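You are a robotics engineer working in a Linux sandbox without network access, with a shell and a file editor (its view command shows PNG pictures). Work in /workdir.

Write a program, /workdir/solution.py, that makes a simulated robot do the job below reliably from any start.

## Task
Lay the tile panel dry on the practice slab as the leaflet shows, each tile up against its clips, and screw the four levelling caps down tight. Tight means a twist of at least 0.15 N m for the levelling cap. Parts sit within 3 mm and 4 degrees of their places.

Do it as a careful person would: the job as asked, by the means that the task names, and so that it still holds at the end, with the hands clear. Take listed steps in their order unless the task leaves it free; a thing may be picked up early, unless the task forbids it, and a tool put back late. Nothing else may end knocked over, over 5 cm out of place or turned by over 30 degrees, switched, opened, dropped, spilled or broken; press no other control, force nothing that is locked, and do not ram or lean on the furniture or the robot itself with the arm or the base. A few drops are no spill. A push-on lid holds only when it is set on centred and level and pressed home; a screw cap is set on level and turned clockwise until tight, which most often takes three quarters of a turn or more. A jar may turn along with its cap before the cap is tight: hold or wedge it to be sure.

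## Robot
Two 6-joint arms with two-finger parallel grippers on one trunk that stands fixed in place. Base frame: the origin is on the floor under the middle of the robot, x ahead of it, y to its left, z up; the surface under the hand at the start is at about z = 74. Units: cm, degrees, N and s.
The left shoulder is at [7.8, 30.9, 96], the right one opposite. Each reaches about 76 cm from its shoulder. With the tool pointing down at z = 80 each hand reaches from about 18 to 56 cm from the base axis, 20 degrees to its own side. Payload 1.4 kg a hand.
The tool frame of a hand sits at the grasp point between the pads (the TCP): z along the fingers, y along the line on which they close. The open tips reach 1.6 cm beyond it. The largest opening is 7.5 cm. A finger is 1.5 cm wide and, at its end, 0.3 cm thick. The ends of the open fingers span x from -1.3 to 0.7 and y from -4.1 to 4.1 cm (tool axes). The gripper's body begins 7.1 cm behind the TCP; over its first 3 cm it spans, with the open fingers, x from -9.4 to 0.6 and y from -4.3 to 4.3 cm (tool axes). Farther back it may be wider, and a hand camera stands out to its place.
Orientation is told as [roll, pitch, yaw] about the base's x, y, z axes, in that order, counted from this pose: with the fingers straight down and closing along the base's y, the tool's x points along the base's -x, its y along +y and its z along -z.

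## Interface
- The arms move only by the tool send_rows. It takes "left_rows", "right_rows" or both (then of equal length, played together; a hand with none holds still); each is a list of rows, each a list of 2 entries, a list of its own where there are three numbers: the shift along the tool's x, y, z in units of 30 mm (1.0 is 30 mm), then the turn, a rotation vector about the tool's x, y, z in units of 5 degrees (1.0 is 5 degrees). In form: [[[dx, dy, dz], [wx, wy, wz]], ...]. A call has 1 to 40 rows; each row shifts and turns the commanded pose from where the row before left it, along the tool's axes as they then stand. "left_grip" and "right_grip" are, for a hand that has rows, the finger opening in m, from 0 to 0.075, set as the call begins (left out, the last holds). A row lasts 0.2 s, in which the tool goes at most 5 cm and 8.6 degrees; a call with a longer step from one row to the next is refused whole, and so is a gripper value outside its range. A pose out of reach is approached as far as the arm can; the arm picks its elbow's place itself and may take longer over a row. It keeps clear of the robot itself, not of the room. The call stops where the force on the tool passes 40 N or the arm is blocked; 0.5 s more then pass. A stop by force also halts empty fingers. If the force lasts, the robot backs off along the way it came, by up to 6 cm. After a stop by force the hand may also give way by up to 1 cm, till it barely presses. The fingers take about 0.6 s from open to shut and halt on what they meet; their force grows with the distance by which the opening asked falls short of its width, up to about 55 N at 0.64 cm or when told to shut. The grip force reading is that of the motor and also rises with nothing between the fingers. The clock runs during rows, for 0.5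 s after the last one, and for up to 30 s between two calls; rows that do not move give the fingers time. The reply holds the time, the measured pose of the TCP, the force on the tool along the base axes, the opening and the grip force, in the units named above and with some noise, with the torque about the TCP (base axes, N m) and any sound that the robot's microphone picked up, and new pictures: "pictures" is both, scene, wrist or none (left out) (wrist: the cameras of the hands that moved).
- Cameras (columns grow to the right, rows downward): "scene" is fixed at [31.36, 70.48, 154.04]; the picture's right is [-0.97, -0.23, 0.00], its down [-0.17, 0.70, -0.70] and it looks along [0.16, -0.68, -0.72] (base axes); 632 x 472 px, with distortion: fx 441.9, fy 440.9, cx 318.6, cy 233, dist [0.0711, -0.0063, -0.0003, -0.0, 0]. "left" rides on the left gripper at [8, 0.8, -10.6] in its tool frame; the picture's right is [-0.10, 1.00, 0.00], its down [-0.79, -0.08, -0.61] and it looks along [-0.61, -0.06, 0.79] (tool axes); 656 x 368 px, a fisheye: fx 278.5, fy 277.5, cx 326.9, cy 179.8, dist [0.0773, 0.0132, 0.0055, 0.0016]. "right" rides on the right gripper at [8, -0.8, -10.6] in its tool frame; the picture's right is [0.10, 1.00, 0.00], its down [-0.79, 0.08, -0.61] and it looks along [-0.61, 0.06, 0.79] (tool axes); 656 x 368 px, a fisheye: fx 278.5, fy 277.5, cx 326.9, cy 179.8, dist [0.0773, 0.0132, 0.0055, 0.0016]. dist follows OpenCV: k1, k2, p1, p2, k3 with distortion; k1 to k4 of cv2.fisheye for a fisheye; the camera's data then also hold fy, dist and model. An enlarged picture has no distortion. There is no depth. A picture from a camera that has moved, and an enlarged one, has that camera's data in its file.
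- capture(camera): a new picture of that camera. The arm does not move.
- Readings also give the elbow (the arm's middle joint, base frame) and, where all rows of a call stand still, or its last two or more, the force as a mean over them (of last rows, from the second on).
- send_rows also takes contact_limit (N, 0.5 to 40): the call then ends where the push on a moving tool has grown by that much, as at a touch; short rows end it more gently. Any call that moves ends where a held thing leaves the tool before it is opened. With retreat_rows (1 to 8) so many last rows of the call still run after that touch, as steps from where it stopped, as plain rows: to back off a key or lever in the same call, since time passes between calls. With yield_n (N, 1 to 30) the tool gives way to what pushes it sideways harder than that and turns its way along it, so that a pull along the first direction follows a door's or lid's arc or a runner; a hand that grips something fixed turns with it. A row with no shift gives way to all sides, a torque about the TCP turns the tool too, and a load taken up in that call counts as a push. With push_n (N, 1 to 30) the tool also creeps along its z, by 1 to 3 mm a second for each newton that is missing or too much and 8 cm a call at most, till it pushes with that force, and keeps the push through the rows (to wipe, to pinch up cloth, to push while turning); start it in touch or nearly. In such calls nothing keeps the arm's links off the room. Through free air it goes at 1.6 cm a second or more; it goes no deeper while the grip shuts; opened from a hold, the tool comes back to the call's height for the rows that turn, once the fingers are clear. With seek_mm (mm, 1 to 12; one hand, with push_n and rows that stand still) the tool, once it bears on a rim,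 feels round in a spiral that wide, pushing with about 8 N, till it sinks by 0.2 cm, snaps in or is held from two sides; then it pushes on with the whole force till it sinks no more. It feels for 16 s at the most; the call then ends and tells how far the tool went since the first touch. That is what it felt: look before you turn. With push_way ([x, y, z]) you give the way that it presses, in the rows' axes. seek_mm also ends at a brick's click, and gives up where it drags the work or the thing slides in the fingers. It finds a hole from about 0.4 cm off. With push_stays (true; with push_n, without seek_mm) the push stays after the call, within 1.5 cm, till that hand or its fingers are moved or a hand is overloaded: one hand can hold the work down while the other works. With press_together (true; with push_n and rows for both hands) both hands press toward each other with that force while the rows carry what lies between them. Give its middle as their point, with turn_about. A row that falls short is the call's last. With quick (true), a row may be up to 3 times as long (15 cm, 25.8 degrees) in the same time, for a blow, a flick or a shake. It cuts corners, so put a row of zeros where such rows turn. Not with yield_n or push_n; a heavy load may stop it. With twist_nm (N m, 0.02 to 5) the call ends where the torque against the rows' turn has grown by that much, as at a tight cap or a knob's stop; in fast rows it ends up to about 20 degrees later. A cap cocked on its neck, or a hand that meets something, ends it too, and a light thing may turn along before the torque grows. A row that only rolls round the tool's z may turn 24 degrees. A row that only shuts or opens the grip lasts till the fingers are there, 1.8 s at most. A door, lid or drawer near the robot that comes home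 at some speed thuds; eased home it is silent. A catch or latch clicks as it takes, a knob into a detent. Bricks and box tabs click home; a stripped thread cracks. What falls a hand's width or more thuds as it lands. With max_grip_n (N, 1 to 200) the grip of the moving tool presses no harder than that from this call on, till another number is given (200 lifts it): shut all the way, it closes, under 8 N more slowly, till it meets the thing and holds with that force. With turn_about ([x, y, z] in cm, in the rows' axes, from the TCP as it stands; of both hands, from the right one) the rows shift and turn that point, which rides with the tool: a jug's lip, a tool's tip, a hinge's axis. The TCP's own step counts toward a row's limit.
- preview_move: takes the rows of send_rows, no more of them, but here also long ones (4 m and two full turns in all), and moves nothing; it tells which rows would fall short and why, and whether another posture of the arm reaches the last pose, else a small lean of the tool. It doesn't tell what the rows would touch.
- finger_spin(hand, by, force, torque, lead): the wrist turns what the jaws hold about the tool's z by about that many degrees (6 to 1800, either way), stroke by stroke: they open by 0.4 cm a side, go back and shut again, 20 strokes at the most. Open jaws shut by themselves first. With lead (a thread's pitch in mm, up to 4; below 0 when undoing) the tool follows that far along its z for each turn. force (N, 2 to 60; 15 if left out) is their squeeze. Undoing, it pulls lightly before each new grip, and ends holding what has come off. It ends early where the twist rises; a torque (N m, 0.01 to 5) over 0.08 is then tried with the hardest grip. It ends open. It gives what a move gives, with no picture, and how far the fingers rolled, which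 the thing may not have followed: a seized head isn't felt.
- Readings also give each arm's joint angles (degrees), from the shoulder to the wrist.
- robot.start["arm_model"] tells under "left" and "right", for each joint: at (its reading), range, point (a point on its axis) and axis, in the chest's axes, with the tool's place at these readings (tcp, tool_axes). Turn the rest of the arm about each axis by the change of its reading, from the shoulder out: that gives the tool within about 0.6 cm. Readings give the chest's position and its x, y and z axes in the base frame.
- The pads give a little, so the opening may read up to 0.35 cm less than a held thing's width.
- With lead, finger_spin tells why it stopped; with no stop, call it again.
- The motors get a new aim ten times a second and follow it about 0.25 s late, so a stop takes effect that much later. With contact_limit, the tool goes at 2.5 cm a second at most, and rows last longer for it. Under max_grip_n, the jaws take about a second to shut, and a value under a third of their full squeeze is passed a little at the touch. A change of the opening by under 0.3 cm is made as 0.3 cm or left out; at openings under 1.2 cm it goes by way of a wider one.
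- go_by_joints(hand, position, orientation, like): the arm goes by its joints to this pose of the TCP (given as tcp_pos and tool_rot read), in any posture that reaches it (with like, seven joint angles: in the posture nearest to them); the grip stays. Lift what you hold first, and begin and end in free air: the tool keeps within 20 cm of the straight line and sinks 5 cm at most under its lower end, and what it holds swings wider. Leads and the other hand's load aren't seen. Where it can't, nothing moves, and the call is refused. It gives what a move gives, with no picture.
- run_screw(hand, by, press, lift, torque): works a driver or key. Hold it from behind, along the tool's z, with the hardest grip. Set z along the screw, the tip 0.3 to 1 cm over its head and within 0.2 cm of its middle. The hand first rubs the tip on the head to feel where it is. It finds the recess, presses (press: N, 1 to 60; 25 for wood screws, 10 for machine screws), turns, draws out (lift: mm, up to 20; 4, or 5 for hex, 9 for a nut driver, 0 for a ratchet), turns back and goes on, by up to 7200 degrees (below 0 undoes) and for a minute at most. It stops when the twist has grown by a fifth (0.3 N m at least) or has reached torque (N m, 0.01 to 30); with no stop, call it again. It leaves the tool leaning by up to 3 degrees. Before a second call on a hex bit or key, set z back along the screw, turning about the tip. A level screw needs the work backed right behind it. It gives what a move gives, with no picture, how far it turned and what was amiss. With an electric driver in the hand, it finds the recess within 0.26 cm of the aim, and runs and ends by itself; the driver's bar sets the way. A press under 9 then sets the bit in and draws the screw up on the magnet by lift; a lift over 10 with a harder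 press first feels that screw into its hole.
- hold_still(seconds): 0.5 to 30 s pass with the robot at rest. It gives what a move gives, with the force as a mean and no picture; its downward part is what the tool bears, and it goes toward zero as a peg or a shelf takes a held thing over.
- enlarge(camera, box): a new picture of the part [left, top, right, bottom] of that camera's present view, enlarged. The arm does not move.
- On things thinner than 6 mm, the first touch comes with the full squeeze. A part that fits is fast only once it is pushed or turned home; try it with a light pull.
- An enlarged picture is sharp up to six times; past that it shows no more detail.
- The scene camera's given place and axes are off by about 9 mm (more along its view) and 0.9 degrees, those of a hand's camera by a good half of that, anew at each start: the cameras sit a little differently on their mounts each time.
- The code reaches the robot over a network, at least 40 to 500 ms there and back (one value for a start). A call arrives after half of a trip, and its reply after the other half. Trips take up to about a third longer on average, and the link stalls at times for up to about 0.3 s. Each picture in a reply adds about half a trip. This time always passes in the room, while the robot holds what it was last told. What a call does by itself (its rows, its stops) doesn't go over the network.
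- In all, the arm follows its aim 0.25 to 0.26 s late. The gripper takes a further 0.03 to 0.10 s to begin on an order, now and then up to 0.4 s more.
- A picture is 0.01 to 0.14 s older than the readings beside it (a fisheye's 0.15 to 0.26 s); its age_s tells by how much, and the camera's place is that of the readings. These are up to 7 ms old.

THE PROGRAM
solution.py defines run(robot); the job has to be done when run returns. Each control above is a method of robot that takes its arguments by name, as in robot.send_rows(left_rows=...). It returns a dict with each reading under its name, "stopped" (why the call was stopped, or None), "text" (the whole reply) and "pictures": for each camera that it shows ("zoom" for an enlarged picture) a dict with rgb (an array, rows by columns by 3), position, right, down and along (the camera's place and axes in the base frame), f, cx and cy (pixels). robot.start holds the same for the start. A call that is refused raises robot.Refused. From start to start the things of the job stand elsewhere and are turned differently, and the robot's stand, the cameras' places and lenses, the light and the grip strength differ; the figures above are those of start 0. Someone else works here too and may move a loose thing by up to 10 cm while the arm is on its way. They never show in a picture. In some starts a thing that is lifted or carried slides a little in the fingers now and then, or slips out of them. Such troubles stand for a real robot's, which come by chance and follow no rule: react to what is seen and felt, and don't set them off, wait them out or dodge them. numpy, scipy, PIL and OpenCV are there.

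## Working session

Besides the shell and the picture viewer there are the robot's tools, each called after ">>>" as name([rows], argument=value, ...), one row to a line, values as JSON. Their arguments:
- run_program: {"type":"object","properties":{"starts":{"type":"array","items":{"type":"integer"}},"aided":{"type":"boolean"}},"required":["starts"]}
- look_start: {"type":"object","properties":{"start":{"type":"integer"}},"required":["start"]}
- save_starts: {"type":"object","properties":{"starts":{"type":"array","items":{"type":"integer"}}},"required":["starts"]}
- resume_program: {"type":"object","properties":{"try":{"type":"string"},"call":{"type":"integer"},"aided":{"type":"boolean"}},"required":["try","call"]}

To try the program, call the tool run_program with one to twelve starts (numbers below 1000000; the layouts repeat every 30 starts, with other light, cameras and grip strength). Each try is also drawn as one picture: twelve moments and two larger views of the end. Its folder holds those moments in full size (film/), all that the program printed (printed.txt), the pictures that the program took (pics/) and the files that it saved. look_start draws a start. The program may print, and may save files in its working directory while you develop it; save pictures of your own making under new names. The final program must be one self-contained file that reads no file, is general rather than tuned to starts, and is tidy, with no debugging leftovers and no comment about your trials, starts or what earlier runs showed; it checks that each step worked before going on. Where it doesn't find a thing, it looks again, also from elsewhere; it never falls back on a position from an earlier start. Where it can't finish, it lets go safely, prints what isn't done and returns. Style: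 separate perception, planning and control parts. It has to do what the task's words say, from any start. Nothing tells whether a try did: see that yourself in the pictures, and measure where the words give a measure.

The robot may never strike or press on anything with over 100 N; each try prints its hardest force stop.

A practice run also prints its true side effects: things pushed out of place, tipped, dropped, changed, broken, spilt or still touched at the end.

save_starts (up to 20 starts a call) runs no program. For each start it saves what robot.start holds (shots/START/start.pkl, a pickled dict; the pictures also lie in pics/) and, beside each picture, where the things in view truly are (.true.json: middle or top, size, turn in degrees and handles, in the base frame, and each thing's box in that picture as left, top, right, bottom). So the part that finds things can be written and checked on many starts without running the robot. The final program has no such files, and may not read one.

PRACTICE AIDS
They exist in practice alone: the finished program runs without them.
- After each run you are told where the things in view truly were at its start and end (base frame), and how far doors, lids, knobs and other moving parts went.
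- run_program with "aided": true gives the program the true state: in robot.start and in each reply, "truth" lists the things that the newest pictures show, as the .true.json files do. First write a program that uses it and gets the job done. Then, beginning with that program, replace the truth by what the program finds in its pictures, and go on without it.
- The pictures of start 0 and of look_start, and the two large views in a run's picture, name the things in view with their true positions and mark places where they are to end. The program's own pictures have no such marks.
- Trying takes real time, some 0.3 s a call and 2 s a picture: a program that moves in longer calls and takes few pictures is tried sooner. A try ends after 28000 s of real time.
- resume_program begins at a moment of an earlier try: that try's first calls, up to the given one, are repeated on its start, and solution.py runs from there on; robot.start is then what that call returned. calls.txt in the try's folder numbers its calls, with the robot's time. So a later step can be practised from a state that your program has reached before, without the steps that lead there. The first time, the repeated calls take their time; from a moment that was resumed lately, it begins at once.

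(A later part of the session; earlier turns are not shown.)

```bash
sed -n 660,1250p /tmp/final.py
```

```text
    """An arm's joints as its motors tell them, in the robot's base frame.
    barred lists the postures that the robot has not let it take."""

    def __init__(self, side, chest):
        self.side, self.barred = side, []
        self.shoulder = np.asarray(chest) + (6.0, 30.0 * side, 0.0)
        self.flange = np.array([[1, 0, 0], [0, 0, -side], [0, side, 0]], float)

    def chain(self, joints):
        """The points of shoulder, elbow, forearm's end and wrist, and the tool's pose."""
        swing = turn(UP * -self.side * joints[0])
        pitches = np.radians(np.cumsum(joints[1:4]) - (0, ELBOW_BEND, 0))
        links = np.stack([np.sin(pitches), np.zeros(3), np.cos(pitches)], 1) * [[UPPER_ARM], [FOREARM], [WRIST_LINK]]
        points = self.shoulder + np.cumsum(np.vstack([X_AXIS * SHOULDER_OFFSET, links]), axis=0) @ swing.T
        rotation = (swing @ turn(Y_AXIS * sum(joints[1:4])) @ turn(X_AXIS * -self.side * joints[4])
                    @ turn(Y_AXIS * joints[5]) @ self.flange)
        return points, pose(points[3] + rotation @ TOOL_OFFSET, rotation)

    def tool(self, joints):
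        return self.chain(joints)[1]

    def joints(self, tools):
        """The joint angles for poses of the tool. Beyond reach the elbow's angle runs out of range."""
        x, y, z = np.moveaxis(tools[..., :3, 3] - tools[..., :3, :3] @ TOOL_OFFSET - self.shoulder, -1, 0)
        swing = np.arctan2(y, x)
        east, north, up = np.moveaxis(tools[..., :3, :3], (-2, -1), (0, 1))
        outward, sideways = east * np.cos(swing) + north * np.sin(swing), north * np.cos(swing) - east * np.sin(swing)
        roll = np.arccos(np.clip(-self.side * sideways[2], -1, 1))
        pitch = np.arctan2(outward[2], up[2]) % (2 * np.pi)
        across = outward * np.cos(pitch) - up * np.sin(pitch)
        out = np.hypot(x, y) - SHOULDER_OFFSET - WRIST_LINK * np.sin(pitch)
        rise = z - WRIST_LINK * np.cos(pitch)
        cosine = (out * out + rise * rise - UPPER_ARM ** 2 - FOREARM ** 2) / (2 * UPPER_ARM * FOREARM)
        bend = np.arccos(np.clip(cosine, -1, 1))
        lift = np.arctan2(out, rise) - np.arctan2(FOREARM * np.sin(bend), UPPER_ARM + FOREARM * np.cos(bend))
        elbow = bend + math.radians(ELBOW_BEND)
        return np.degrees(np.stack([-self.side * swing, lift, elbow - 2 * np.maximum(0, cosine - 1), pitch - lift - elbow,
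                                    roll, self.side * np.arctan2(across[1], across[0])], -1))

    def levers(self, joints):
        """The lever with which the hand's weight turns each joint."""
        points, tool = self.chain(joints)
        weight = points[3] + 7.0 * tool[:3, 2]
        swing = turn(UP * -self.side * joints[0])
        out = (weight - points[:3]) @ swing[:, 0]
        aside = self.side * (weight - points[3]) @ swing[:, 1]
        return np.array([0.0, out[0] - 40.0, out[1] - 25.0, out[2], aside, 0.0])


class Calibration:
    """A Kalman filter over the errors of one arm: where its readings put the tool in the work frame.

    The state holds the joints' offsets, their play, their sag under the hand's weight, the shift
    and lean of the whole arm, the camera's seat on the hand, and a passing rest in the joints and
    in the tool's position that fades as the arm moves on.
    """

    OFFSET, PLAY, SAG, MOUNT, SEAT = (slice(i, i + 6) for i in range(0, 30, 6))
    REST, JOINT_REST, TOOL_REST = slice(30, 39), slice(30, 36), slice(36, 39)
    REST_SIGMAS = np.array([0.09, 0.02, 0.02, 0.08, 0.04, 0.05, 0.025, 0.025, 0.025])

    def __init__(self, linkage, camera_in_tool):
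        self.linkage, self.camera_in_tool = linkage, camera_in_tool
        self.base = pose((0, 0, -SLAB_Z_IN_BASE))
        self.state = np.zeros(39)
        self.state[self.OFFSET] = (0, 0.8, -0.3, 0, 0, 0)
        self.state[self.PLAY] = (0.22, 0.06, 0.02, 0.05, 0.15, 0.13)
        self.state[self.SAG] = (0, 0.004, 0, 0.045, 0.02, 0)
        self.state[self.MOUNT] = (0, 0, -0.4, 0, -0.9, 0)
        self.spread = np.diag(np.concatenate([
            (2.6, 1.0, 1.0, 2.2, 2.0, 2.5), [0.04] * 6, (1e-4, 0.008, 0.008, 0.02, 0.03, 1e-4),
            (2.5, 2.5, 0.5, 0.3, 0.5, 1e-4), [0.6] * 3, [0.45] * 3, self.REST_SIGMAS]) ** 2)

    def _true_joints(self, joints, slack, state):
        return (joints + state[self.OFFSET] + state[self.JOINT_REST] - state[self.PLAY] * slack
                + state[self.SAG] * self.linkage.levers(joints))

    def _mount(self, state):
        shoulder = pose(self.linkage.shoulder)
        return shifted(self.base @ moved(shoulder, state[self.MOUNT]) @ inverse(shoulder), state[self.TOOL_REST])

    def tool(self, joints, slack, state=None):
        """The tool's pose for these readings; slack tells, from -1 to 1, which way each joint trails."""
        state = self.state if state is None else state
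        return self._mount(state) @ self.linkage.tool(self._true_joints(joints, slack, state))

    def camera(self, state=None):
        """The camera's pose in the tool frame."""
        return moved(self.camera_in_tool, (self.state if state is None else state)[self.SEAT])

    def rough_joints(self, tools):
        return self.linkage.joints(inverse(self._mount(self.state)) @ tools) - self.state[self.OFFSET]

    def joints(self, tool):
        """The readings at which the tool stands at this pose, with each joint amid its play."""
        rough = self.rough_joints(tool)
        return 2 * rough + self.state[self.OFFSET] - self._true_joints(rough, 0.0, self.state)

    @property
    def play(self):
        return np.maximum(self.state[self.PLAY], 0.01)

    def travel(self, change):
        """Lets the passing rest fade after the joints have turned by that much."""
        fade = np.ones(39)
        fade[self.JOINT_REST] = np.exp(-0.05 - np.abs(change) / 1.5)
        fade[self.TOOL_REST] = math.exp(-0.02 - np.abs(change).max() / 20)
        self.state *= fade
        self.spread *= np.outer(fade, fade)
        self.spread[self.REST, self.REST] += np.diag((1 - fade[self.REST] ** 2) * self.REST_SIGMAS ** 2)

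    def unsettle(self, factor):
        self.spread[self.REST, self.REST] += np.diag(self.REST_SIGMAS ** 2) * factor

    def learn(self, shows, measure, doubt):
        """Learns from a fit. shows(state) is the pose at which a thing should be seen;
        measure(pose, spread) fits it, or gives None; doubt is the spread of one picture alone."""
        slope, expected = derivative(shows, self.state), shows(self.state)
        spread = slope @ self.spread @ slope.T + doubt
        fit = measure(expected, spread)
        if fit is None:
            return None
        misfit = twist_between(expected, fit.pose)
        surprise = misfit @ np.linalg.solve(spread, misfit) / 20
        if surprise > 1:
            self.unsettle(surprise)
            spread = slope @ self.spread @ slope.T + doubt * surprise
        gain = self.spread @ slope.T @ np.linalg.inv(spread)
        self.state = self.state + gain @ misfit
        self.state += gain @ (slope @ gain @ misfit - twist_between(expected, shows(self.state)))
        self.spread = self.spread - gain @ (spread - fit.spread) @ gain.T
        return fit


# =============================================================================
# Perception: finding the slab and the parts in a picture
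# =============================================================================

LOWEST_EYE = 4.6


class TopView:
    """A picture redrawn as seen from above on a level plane; rows run along x, columns along y."""

    def __init__(self, look, low, high, z, cell):
        self.low, self.cell, self.z = np.asarray(low, float), cell, z
        xs, ys = (np.arange(a, b, cell) for a, b in zip(low, high))
        points = np.stack(np.meshgrid(xs, ys, [z], indexing="ij"), -1)[:, :, 0]
        self.colours = look.views[0].colours(look.views[0].project(look.in_camera(points)))
        coarse = points[1::3, 1::3]
        seen = np.float32(look.sees(coarse.reshape(-1, 3)).reshape(coarse.shape[:2]))
        self.seen = cv2.resize(seen, points.shape[1::-1], interpolation=cv2.INTER_NEAREST)

    def mean(self, values, half, yaw, centre=(0.0, 0.0), hole=None):
        """At each cell the mean of the values over a turned oblong, and the share of it that is seen."""
        reach = math.ceil((math.hypot(*half) + math.hypot(*centre)) / self.cell)
        cells = np.stack(np.mgrid[-reach:reach + 1, -reach:reach + 1], -1) * self.cell
        local = np.abs(cells @ turn(UP * yaw)[:2, :2] - centre)
        kernel = np.float32((local <= half).all(axis=-1) & ((local > hole).any(axis=-1) if hole else True))
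        kernel /= kernel.sum()
        share = cv2.filter2D(self.seen, -1, kernel, borderType=cv2.BORDER_CONSTANT)
        total = cv2.filter2D(np.float32(values) * self.seen, -1, kernel, borderType=cv2.BORDER_CONSTANT)
        return total / np.maximum(share, 0.02), share

    def peaks(self, scores, yaws, apart, least, count):
        """The best places, as flat poses, from one map of scores for each yaw."""
        best, turned = np.max(scores, axis=0), np.argmax(scores, axis=0)
        tops = np.argwhere((best == ndimage.maximum_filter(best, round(apart / self.cell) * 2 + 1)) & (best > least))
        tops = sorted(map(tuple, tops), key=lambda cell: -best[cell])[:count]
        return [flat_pose((*(self.low + np.array(cell) * self.cell), self.z), yaws[turned[cell]]) for cell in tops]


def slab_guesses(look):
    """Where a bright, even oblong of the slab's size shows; the look is in the base's axes."""
    top = TopView(look, (15, -50), (85, 50), 0.0, 0.6)
    bright = np.log(top.colours[..., 2] + 0.1)
    yaws, scores = np.arange(-24, 25, 4), []
    inner, outer = np.array(SLAB_HALF) - 0.5, np.array(SLAB_HALF) + 2.0
    for yaw in yaws:
        inside, share = top.mean(bright, inner, yaw)
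        scatter = np.sqrt(np.maximum(top.mean(bright ** 2, inner, yaw)[0] - inside ** 2, 0))
        around, _ = top.mean(bright, outer, yaw, hole=SLAB_HALF)
        scores.append((inside - around - scatter) * np.minimum(share / 0.6, 1))
    return top.peaks(scores, yaws, 3.0, 0.05, 3)


def slab_grey(picture, look, slab):
    """The colour of the slab's top in a picture."""
    across, along = np.meshgrid(np.linspace(-7, 7, 15), np.linspace(-13, 13, 27))
    points = apply(slab, np.stack([across.ravel(), along.ravel(), np.zeros(across.size)], 1))
    pixels = look.views[0].project(look.in_camera(points[look.sees(points)])).round().astype(int)
    return np.median(picture["rgb"][pixels[:, 1], pixels[:, 0]], axis=0) if len(pixels) > 30 else None


class Eye:
    """A hand's camera with what has been learnt about it and its arm."""

    def __init__(self, linkage, picture, tool_as_read):
        axes = np.stack([picture["right"], picture["down"], picture["along"]], 1)
        camera = pose(picture["position"], Rotation.from_matrix(axes).as_matrix())
        self.calibration = Calibration(linkage, inverse(tool_as_read) @ camera)
        self.grey, self.knows_slab = np.full(3, 170.0), False
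        self.joints = self.slack = None

    def look(self, pictures, joints, slack, opening):
        self.joints, self.slack = joints, slack
        return self._update(Look([View(picture, self.grey) for picture in pictures], None, None, opening))

    def _update(self, look):
        look.tool = self.calibration.tool(self.joints, self.slack)
        look.eye = look.tool @ self.calibration.camera()
        return look

    def find_slab(self, picture, joints, slack, opening):
        """Searches the picture for the slab and, if it is there, makes it the work frame."""
        calibration, fits = self.calibration, []
        look = self.look([picture], joints, slack, opening)
        for guess in slab_guesses(look):
            grey = slab_grey(picture, look, guess)
            if grey is not None:
                trial = Look([View(picture, grey)], look.eye, look.tool, opening)
                fit = fit_shape(SLAB, guess, spread_of(1.2, 3.0), trial)
                fits.append((fit_shape(SLAB, fit.pose, spread_of(0.4, 1.0), trial), grey))
        fits = [(fit, grey) for fit, grey in fits if fit.holds(0.7, 0.45)]
        if not fits:
            return
        fit, self.grey = max(fits, key=lambda pair: pair[0].agreement * pair[0].seen)
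        base, seen_at = calibration.base, inverse(look.eye) @ fit.pose
        calibration.base = inverse(flat_pose((*fit.pose[:2, 3], 0.0), yaw_of(fit.pose))) @ base
        look = self.look([picture], joints, slack, opening)
        self.knows_slab = self.learn_from_slab(look, (), look.eye @ seen_at)
        if not self.knows_slab:
            calibration.base = base

    def learn_from_slab(self, look, parts, found=None):
        """Corrects the calibration, and the look with it, by where the slab shows.
        Seen at a grazing angle, the slab's bevelled rims would mislead."""
        calibration = self.calibration
        if look.eye[2, 3] < max(LOWEST_EYE, 0.15 * norm(look.eye[:2, 3])):
            return False

        def shows(state):
            return look.eye @ inverse(calibration.tool(self.joints, self.slack, state) @ calibration.camera(state))

        def measure(guess, spread):
            if found is not None:
                guess, spread = found, spread_of(0.3, 1.0)
            fit = fit_shape(SLAB, guess, spread, look, parts)
            if fit.seen > 0.08 and fit.agreement < 0.85:
                wider = fit_shape(SLAB, guess, spread + spread_of(0.3, 0.5), look, parts)
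                if wider.agreement > fit.agreement + 0.1:
                    fit = wider
            return fit if fit.holds(0.6, 0.08) else None

        doubt = spread_of(0.02, 0.04)
        fit = calibration.learn(shows, measure, doubt)
        if fit is not None:
            look.eye = inverse(fit.pose) @ look.eye
            look.tool = look.eye @ inverse(calibration.camera())
        return fit is not None

    def learn_from_fingers(self, look):
        """Corrects the camera's seat by where the open fingers show."""
        def measure(guess, spread):
            fingers = open_fingers(look.opening)
            fits = [fit_shape(fingers, shifted(guess, look.eye[:3, 2] * depth), spread, look, None)
                    for depth in (0.0, -1.0, 1.0)]
            fit = max(fits, key=lambda fit: fit.agreement)
            return fit if fit.holds(0.85) else None

        fit = self.calibration.learn(lambda state: look.eye @ inverse(self.calibration.camera(state)), measure,
                                     spread_of(0.01, 0.05))
        self._update(look)
        return fit is not None


WORK_AREA = np.array([(-22.5, -58.0), (23.0, 56.0)])
FARTHEST_SIGHT, FARTHEST_CHECK = 48.0, 33.0
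RESTING_TURNS = {"tile": [(0, 0, 0)], "trim": [(0, 0, 0), (90, 0, 0)]}
LEANING_TURNS = {"tile": [(0, roll, 0) for roll in (25, -25, 48, -48, 72, -72)] + [(22, 0, 0), (-22, 0, 0)],
                 "trim": [(45, 0, 0), (-45, 0, 0)]}
COMPASS = np.array(ring(1.0, 0.0))[:, :2]
SURE_CREDIT = 0.75


def colour_match(part, look, others, glare=False):
< truncated lines 287-329 >
...spread(look, p[:3, 3], 0.4, 0.8, turns)) for p in level for turns in ((2, 2, 3), (9, 9, 4))],
               [(p, sight_spread(look, p[:3, 3], 0.6, 1.2, (9, 9, 5))) for p in leaning])


@functools.cache
def attitudes(kind):
    """Rotations in which a clip or a cap may rest, with a penalty for the less common ones."""
    spins = np.arange(0, 180, 15) if kind is CLIP else [0]
    leans = (0, 18, 34, 65, 90, 110) if kind is CLIP else (0, 18, 36, 65, 99, 180)
    rows = [(turn(UP * way) @ turn(X_AXIS * lean) @ turn(UP * spin), 0.04 * (lean > 0) + 0.03 * (lean > 40))
            for lean in leans for way in (range(0, 360, 20) if lean % 180 else [0]) for spin in spins]
    return columns(rows)


def blobs(kind, look, known):
    """The sight lines of each patch of a kind's colour that no known part explains."""
    view = look.views[0]
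    pixels = np.argwhere(ndimage.binary_opening(likeness(kind.colours, view.image) > 0.4))[:, ::-1]
    rays = view.rays(pixels) @ look.eye[:3, :3].T
    ranges = (BOARD_Z - look.eye[2, 3]) / np.minimum(rays[:, 2], -1e-3)
    points = look.eye[:3, 3] + rays * ranges[:, None]
    fresh = ((points[:, :2] > WORK_AREA[0]) & (points[:, :2] < WORK_AREA[1] + 3)).all(axis=1) & (ranges < FARTHEST_SIGHT)
    fresh[fresh] = ~look.hidden(points[fresh] + 3 * rays[fresh], known)
    mask = np.zeros(view.image.shape[:2], bool)
    mask[pixels[fresh, 1], pixels[fresh, 0]] = True
    labels = ndimage.label(mask)[0][pixels[:, 1], pixels[:, 0]]
    areas = np.bincount(labels, (ranges / view.focal[0]) ** 2)
    for label in np.flatnonzero((areas > 4) & (areas < 45)):
        patch = rays[labels == label]
        if label and areas[label] < 19:
            yield patch
        if label and areas[label] > 15:
            along = (patch - patch.mean(axis=0)) @ np.linalg.svd(patch - patch.mean(axis=0), full_matrices=False)[2][0]
            yield from np.array_split(patch[np.argsort(along)], max(2, round(areas[label] / 12)))


def lump_guesses(kind, look, known):
    """Poses at which a clip or a cap may rest, from how well their outlines suit a patch of colour."""
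    rotations, penalties = attitudes(kind)
    corners = (kind.shape.corners - kind.shape.centre) @ rotations.transpose(0, 2, 1)
    for rays in blobs(kind, look, known):
        sight = unit(rays.mean(axis=0))
        plane = np.linalg.svd(sight[None])[2][1:]
        rough = (BOARD_Z + 1.0 - look.eye[2, 3]) / sight[2]
        patch = (rays @ plane.T / (rays @ sight)[:, None] @ COMPASS.T).max(axis=0) + 0.3 / look.views[0].focal[0]
        outlines = (corners @ plane.T / (1 + corners @ sight / rough)[..., None] @ COMPASS.T).max(axis=1)
        sizes = np.clip(outlines.mean(axis=1) / patch.mean(), rough - 2.5, rough + 2.5)
        misfits = patch * sizes[:, None] - outlines
        shifts = misfits @ COMPASS / (len(COMPASS) / 2)
        costs = np.sqrt(((misfits - shifts @ COMPASS.T) ** 2).mean(axis=1)) + penalties + 0.02 * np.abs(sizes - rough)
        upright, lying = np.flatnonzero(penalties == 0), np.flatnonzero(rotations[:, 2, 2] < 0.1)
        guesses = []
        for i in dict.fromkeys([*upright[np.argsort(costs[upright])[:2]], *np.argsort(costs)[:4], *lying[np.argsort(costs[lying])[:2]]]):
            centre = look.eye[:3, 3] + sight * sizes[i] + shifts[i] @ plane
            turns = (7, 7, 7) if penalties[i] else (2, 2, 7)
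            guesses.append((pose(centre - rotations[i] @ kind.shape.centre, rotations[i]),
                            sight_spread(look, centre, 0.2, 0.8, turns)))
        yield guesses, []


def unrest(part, others):
    """A penalty for a pose in which a part can hardly be at rest: afloat, sunk in or out of balance."""
    points = apply(part.pose, np.r_[part.kind.shape.skin[0], part.kind.shape.corners])
    lean, near = lean_of(part.pose), [other for other in others if norm(other.centre - part.centre) < 12]
    props = np.min([thing.distance(points) for thing in [Part(SLAB, np.eye(4)), *near]], axis=0)
    if over_slab(points).any() or props.min() < 0.3:
        gaps = np.minimum(props, np.maximum(points[:, 2] - BOARD_Z, np.minimum(points[:, 2] - TABLE_Z, 0)))
        borne = points[gaps < max(gaps.min(), 0) + 0.4] - part.centre
        fault = abs(gaps.min()) + max(-(borne[:, :2] @ COMPASS.T).max(axis=0).min(), 0) / 2
    else:
        fault = min(abs(points[:, 2].min() - level) for level in ((TABLE_Z,) if 8 < lean < 50 else (TABLE_Z, BOARD_Z)))
    unusual = lean > 8 or points[:, 2].min() < (TABLE_Z + BOARD_Z) / 2
    on_edge = part.kind is TRIM and 0.35 < abs(part.pose[2, 1]) < 0.94
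    return 0.04 * unusual + 0.1 * on_edge + min(0.25 * max(0.0, fault - 0.3) ** 2, 0.3)


def settle(part):
    """Refines the pose of a part that seems to lie flat on something by taking it that it does."""
    axes = part.pose[:3, :3].T * np.sign(part.pose[2, :3])[:, None]
    lean = turn_between(axes[axes[:, 2].argmax()], UP)
    if norm(lean) > 5:
        return
    corners = apply(turned_about(part.pose, lean, part.centre), part.kind.shape.corners)
    levels = (0.0, TILE_THICKNESS) if over_slab(part.centre) else (TABLE_Z, BOARD_Z)
    drop = min(np.array(levels) - corners[:, 2].min(), key=abs)
    spread = spread_at(part.spread, part.centre - part.pose[:3, 3])
    gain = spread[:, 2:5] @ np.linalg.inv(spread[2:5, 2:5] + np.diag([0.15 + max(0.0, abs(drop) - 0.5), 0.4, 0.4]) ** 2)
    twist = gain @ (drop, *lean[:2])
    part.pose = shifted(turned_about(part.pose, twist[3:], part.centre), twist[:3])


def find_in_hand(kind, guess, look, others):
    """The pose of a held part, if it shows, and whether the part has slid from where it was thought to be.
    The pads leave it little room but to shift and turn between them; the plainest account that fits is taken."""
    usual = (1.0, 0.8, 1.0) if kind is TRIM else (1.5, 3.0, 1.5)
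    turned = (1.5, 12, 1.5) if kind.sort in ("trim", "tile") else (8, 15, 5)
    fits = []
    for shifts, turns in ((0.2, 0.09, 0.15), usual), ((0.6, 0.12, 0.5), usual), ((0.7, 0.12, 0.7), turned):
        spread = spread_at(spread_of(shifts, turns, look.tool[:3, :3]), guess[:3, 3] - look.tool[:3, 3])
        fit = fit_shape(kind, guess, spread, look, others)
        if not fits or fit.holds(max(fits[-1].agreement + 0.1, 0.62), 0.2):
            fits.append(fit)
        if fits[-1].agreement > 0.82:
            break
    return fits[-1].pose if fits[-1].holds(0.6, 0.2) else None, len(fits) > 1


def overlap(one, other):
    return other.distance(apply(one.pose, one.kind.shape.skin[0])).min() < -0.45 or norm(one.centre - other.centre) < (
        0.8 if TRIM in (one.kind, other.kind) else 2.0)


@dataclass
class Letdown:
    """A try at a part that has come to nothing: where the part seemed to be, and how which hand went for it."""
    kind: Kind
    centre: np.ndarray
    hand: str
    tool: np.ndarray


class Scene:
    """The parts, as far as they have been seen, and those that are not where they were thought to be."""

    def __init__(self):
        self.parts, self.missing, self.letdowns = [], [], []

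    def others(self, part):
        return [other for other in self.parts if other is not part]

    def lose(self, part):
        self.parts = self.others(part)
        self.missing = [other for other in self.missing if other is not part] + [part]

    def note_letdown(self, part, hand, tool):
        self.letdowns.append(Letdown(part.kind, part.centre, hand, tool))

    def letdowns_at(self, part):
        return [letdown for letdown in self.letdowns if letdown.kind is part.kind and norm(letdown.centre - part.centre) < 1.5]

    def standing(self, part):
        """How far a part is believed in: by its looks, less the tries at it that came to nothing."""
        return 2.0 if part.placed else part.credit - 0.05 * len(self.letdowns_at(part))

    def lacking(self, standing=-math.inf):
        return [kind for kind, count in STOCK.items()
                if sum(part.kind is kind and self.standing(part) >= standing for part in self.parts) < count]

    @staticmethod
    def judge(kind, guess, spread, look, others, least_shown=0.35, scope=1.0, glare=True):
        """Fits a part. Its credit tells how well edges and colours bear it out; it has none if too little shows."""
        fit = fit_shape(kind, guess, spread, look, others, scope)
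        part = Part(kind, fit.pose, fit.spread)
        colour, shown = colour_match(part, look, others, glare)
        part.credit = fit.agreement * min(1.0, 0.3 + colour) * (min(fit.seen, shown) > least_shown)
        return part

    def _best_of(self, kind, guesses, look, others):
        """The best of the parts fitted from some guesses. What is seen from afar counts for less."""
        trials = [self.judge(kind, guess, spread, look, others, 0.55, glare=False) for guess, spread in guesses]
        for trial in trials:
            trial.credit -= unrest(trial, others) + 0.012 * max(norm(trial.centre - look.eye[:3, 3]) - 30, 0)
        return max(trials, key=lambda trial: trial.credit)

    def _take_up(self, found):
        """Takes up a part that has been found, unless one that is believed in more lies there.
        With its kind complete, it has to be clearly better than the most doubtful one, which it replaces."""
        rivals = [part for part in self.parts if overlap(found, part)]
        if any(found.credit <= self.standing(part) + 0.2 * (part.kind is not found.kind) for part in rivals):
            return
        part = next((part for part in rivals if part.kind is found.kind), found)
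        fellows = [other for other in self.parts if other.kind is found.kind and other not in rivals]
        if len(fellows) >= STOCK[found.kind]:
            rivals.append(min(fellows, key=self.standing))
            if self.standing(found) < self.standing(rivals[-1]) + 0.12:
                return
        part.pose, part.spread, part.credit = found.pose, found.spread, found.credit
        self.parts = [other for other in self.parts if other not in rivals] + [part]
        settle(part)

    def search(self, kind, look, thorough=False):
        """Takes up the parts of a kind that show and are not known yet, or not for sure.
        A thorough search also reckons with unlikely poses."""
        def known():
            return [part for part in self.parts if part.kind is not kind or self.standing(part) >= SURE_CREDIT]

        lumpy = kind in (CLIP, CAP)
        for likely, unlikely in lump_guesses(kind, look, known()) if lumpy else flat_guesses(kind, look):
            others = known()
            if any(overlap(Part(kind, likely[0][0]), part) for part in others if part.kind is kind):
                continue
            best = self._best_of(kind, likely, look, others)
            if thorough and unlikely and best.credit < 0.85 and colour_match(best, look, others)[0] > 0.5:
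                best = max(best, self._best_of(kind, unlikely, look, others), key=lambda trial: trial.credit)
            far_edge = WORK_AREA[1] if lumpy else (BACK_OF_BENCH - 1.0, WORK_AREA[1, 1])
            if (best.centre[:2] > WORK_AREA[0]).all() and (best.centre[:2] < far_edge).all() and best.credit > (0.4 if lumpy else 0.6):
                self._take_up(best)

    def measure(self, part, starts, looks, least_shown):
        """Fits a part to some looks together. Each start is a guess, its spread and the share of that to be
        searched; a later one has to fit clearly better. Gives the best fit and its credit in each look."""
        others, best, best_credits, best_score = self.others(part), None, None, -math.inf
        for guess, spread, scope in starts:
            trial, credits = Part(part.kind, guess, spread), []
            for look in looks:
                step = self.judge(part.kind, trial.pose, trial.spread + spread_of(0.03, 0.2), look, others, least_shown, scope)
                credits.append(step.credit)
                trial = step if step.credit > 0.6 else trial
            score = np.mean(np.square(credits)) - unrest(trial, others)
            if score > best_score + 0.07:
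                best, best_credits, best_score = trial, credits, score
            if best_score > 0.66:
                break
        return best, best_credits

    def recheck(self, part, look):
        """Measures a known part again, if the look shows it well enough. Gives False if it is plainly gone."""
        others = self.others(part)
        colour, shown = colour_match(part, look, others)
        if norm(part.centre - look.eye[:3, 3]) > FARTHEST_CHECK or shown < 0.45:
            return True
        starts = [(part.pose, part.spread + spread, 1.0) for spread in (spread_of(0.14, 0.8), spread_of(0.5, 5.0))]
        trial, (credit,) = self.measure(part, starts, [look], 0.2)
        credit -= unrest(trial, others)
        if credit > min(SURE_CREDIT, part.credit) - 0.08:
            part.pose, part.spread = trial.pose, trial.spread
            settle(part)
        part.credit += (credit - part.credit) * 0.6
        return part.credit > 0.3 and (credit > 0.4 or colour > 0.45)

    def refine(self, part, guess, level, looks):
        """Measures a part by some close looks, searching ever farther from a guess. With several looks,
        or if it has sat in its place, a pose in which it lies level is tried first. Gives the credits of the looks that show it."""
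        starts = [(*level, 0.3)] * (len(looks) > 1 or part.placed)
        starts += [(guess, spread_of(0.25, 2.5), scope) for scope in (0.3, 1.0)]
        starts += [(leaning, spread_of(0.5, 5.0), 1.0)
                   for leaning in leant(part.kind, guess, [(roll, 0, 0) for roll in ((0, 45, -45, 90) if part.kind is TRIM else (0,))])]
        trial, credits = self.measure(part, starts, looks, 0.25)
        if max(credits) > 0.6:
            part.pose, part.spread = trial.pose, trial.spread
        return [credit for credit in credits if credit > 0.6]

    def is_gone(self, part, look):
        """Whether a look plainly shows other colours where a part should be."""
        colour, shown = colour_match(part, look, self.others(part), glare=True)
        return shown > 0.3 and colour < 0.4

    def update(self, look, sought=None):
        """Measures the loose parts in view, and searches for what is gone, lacking or in doubt,
        and thoroughly for a kind that is sought."""
        for part in [part for part in self.parts if not part.placed and not self.recheck(part, look)]:
            self.lose(part)
        for kind in STOCK:
            if kind is sought or kind in self.lacking(SURE_CREDIT):
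                self.search(kind, look, kind is sought)


# =============================================================================
# Planning: where the hand has room, and what the arms reach
# =============================================================================

HOPELESS = 30.0
HAND_BODY = np.array([(x, y, z) for x in np.linspace(-9.4, 0.6, 8) for y in np.linspace(-4.3, 4.3, 7) for z in (-7.1, -10.1)
```

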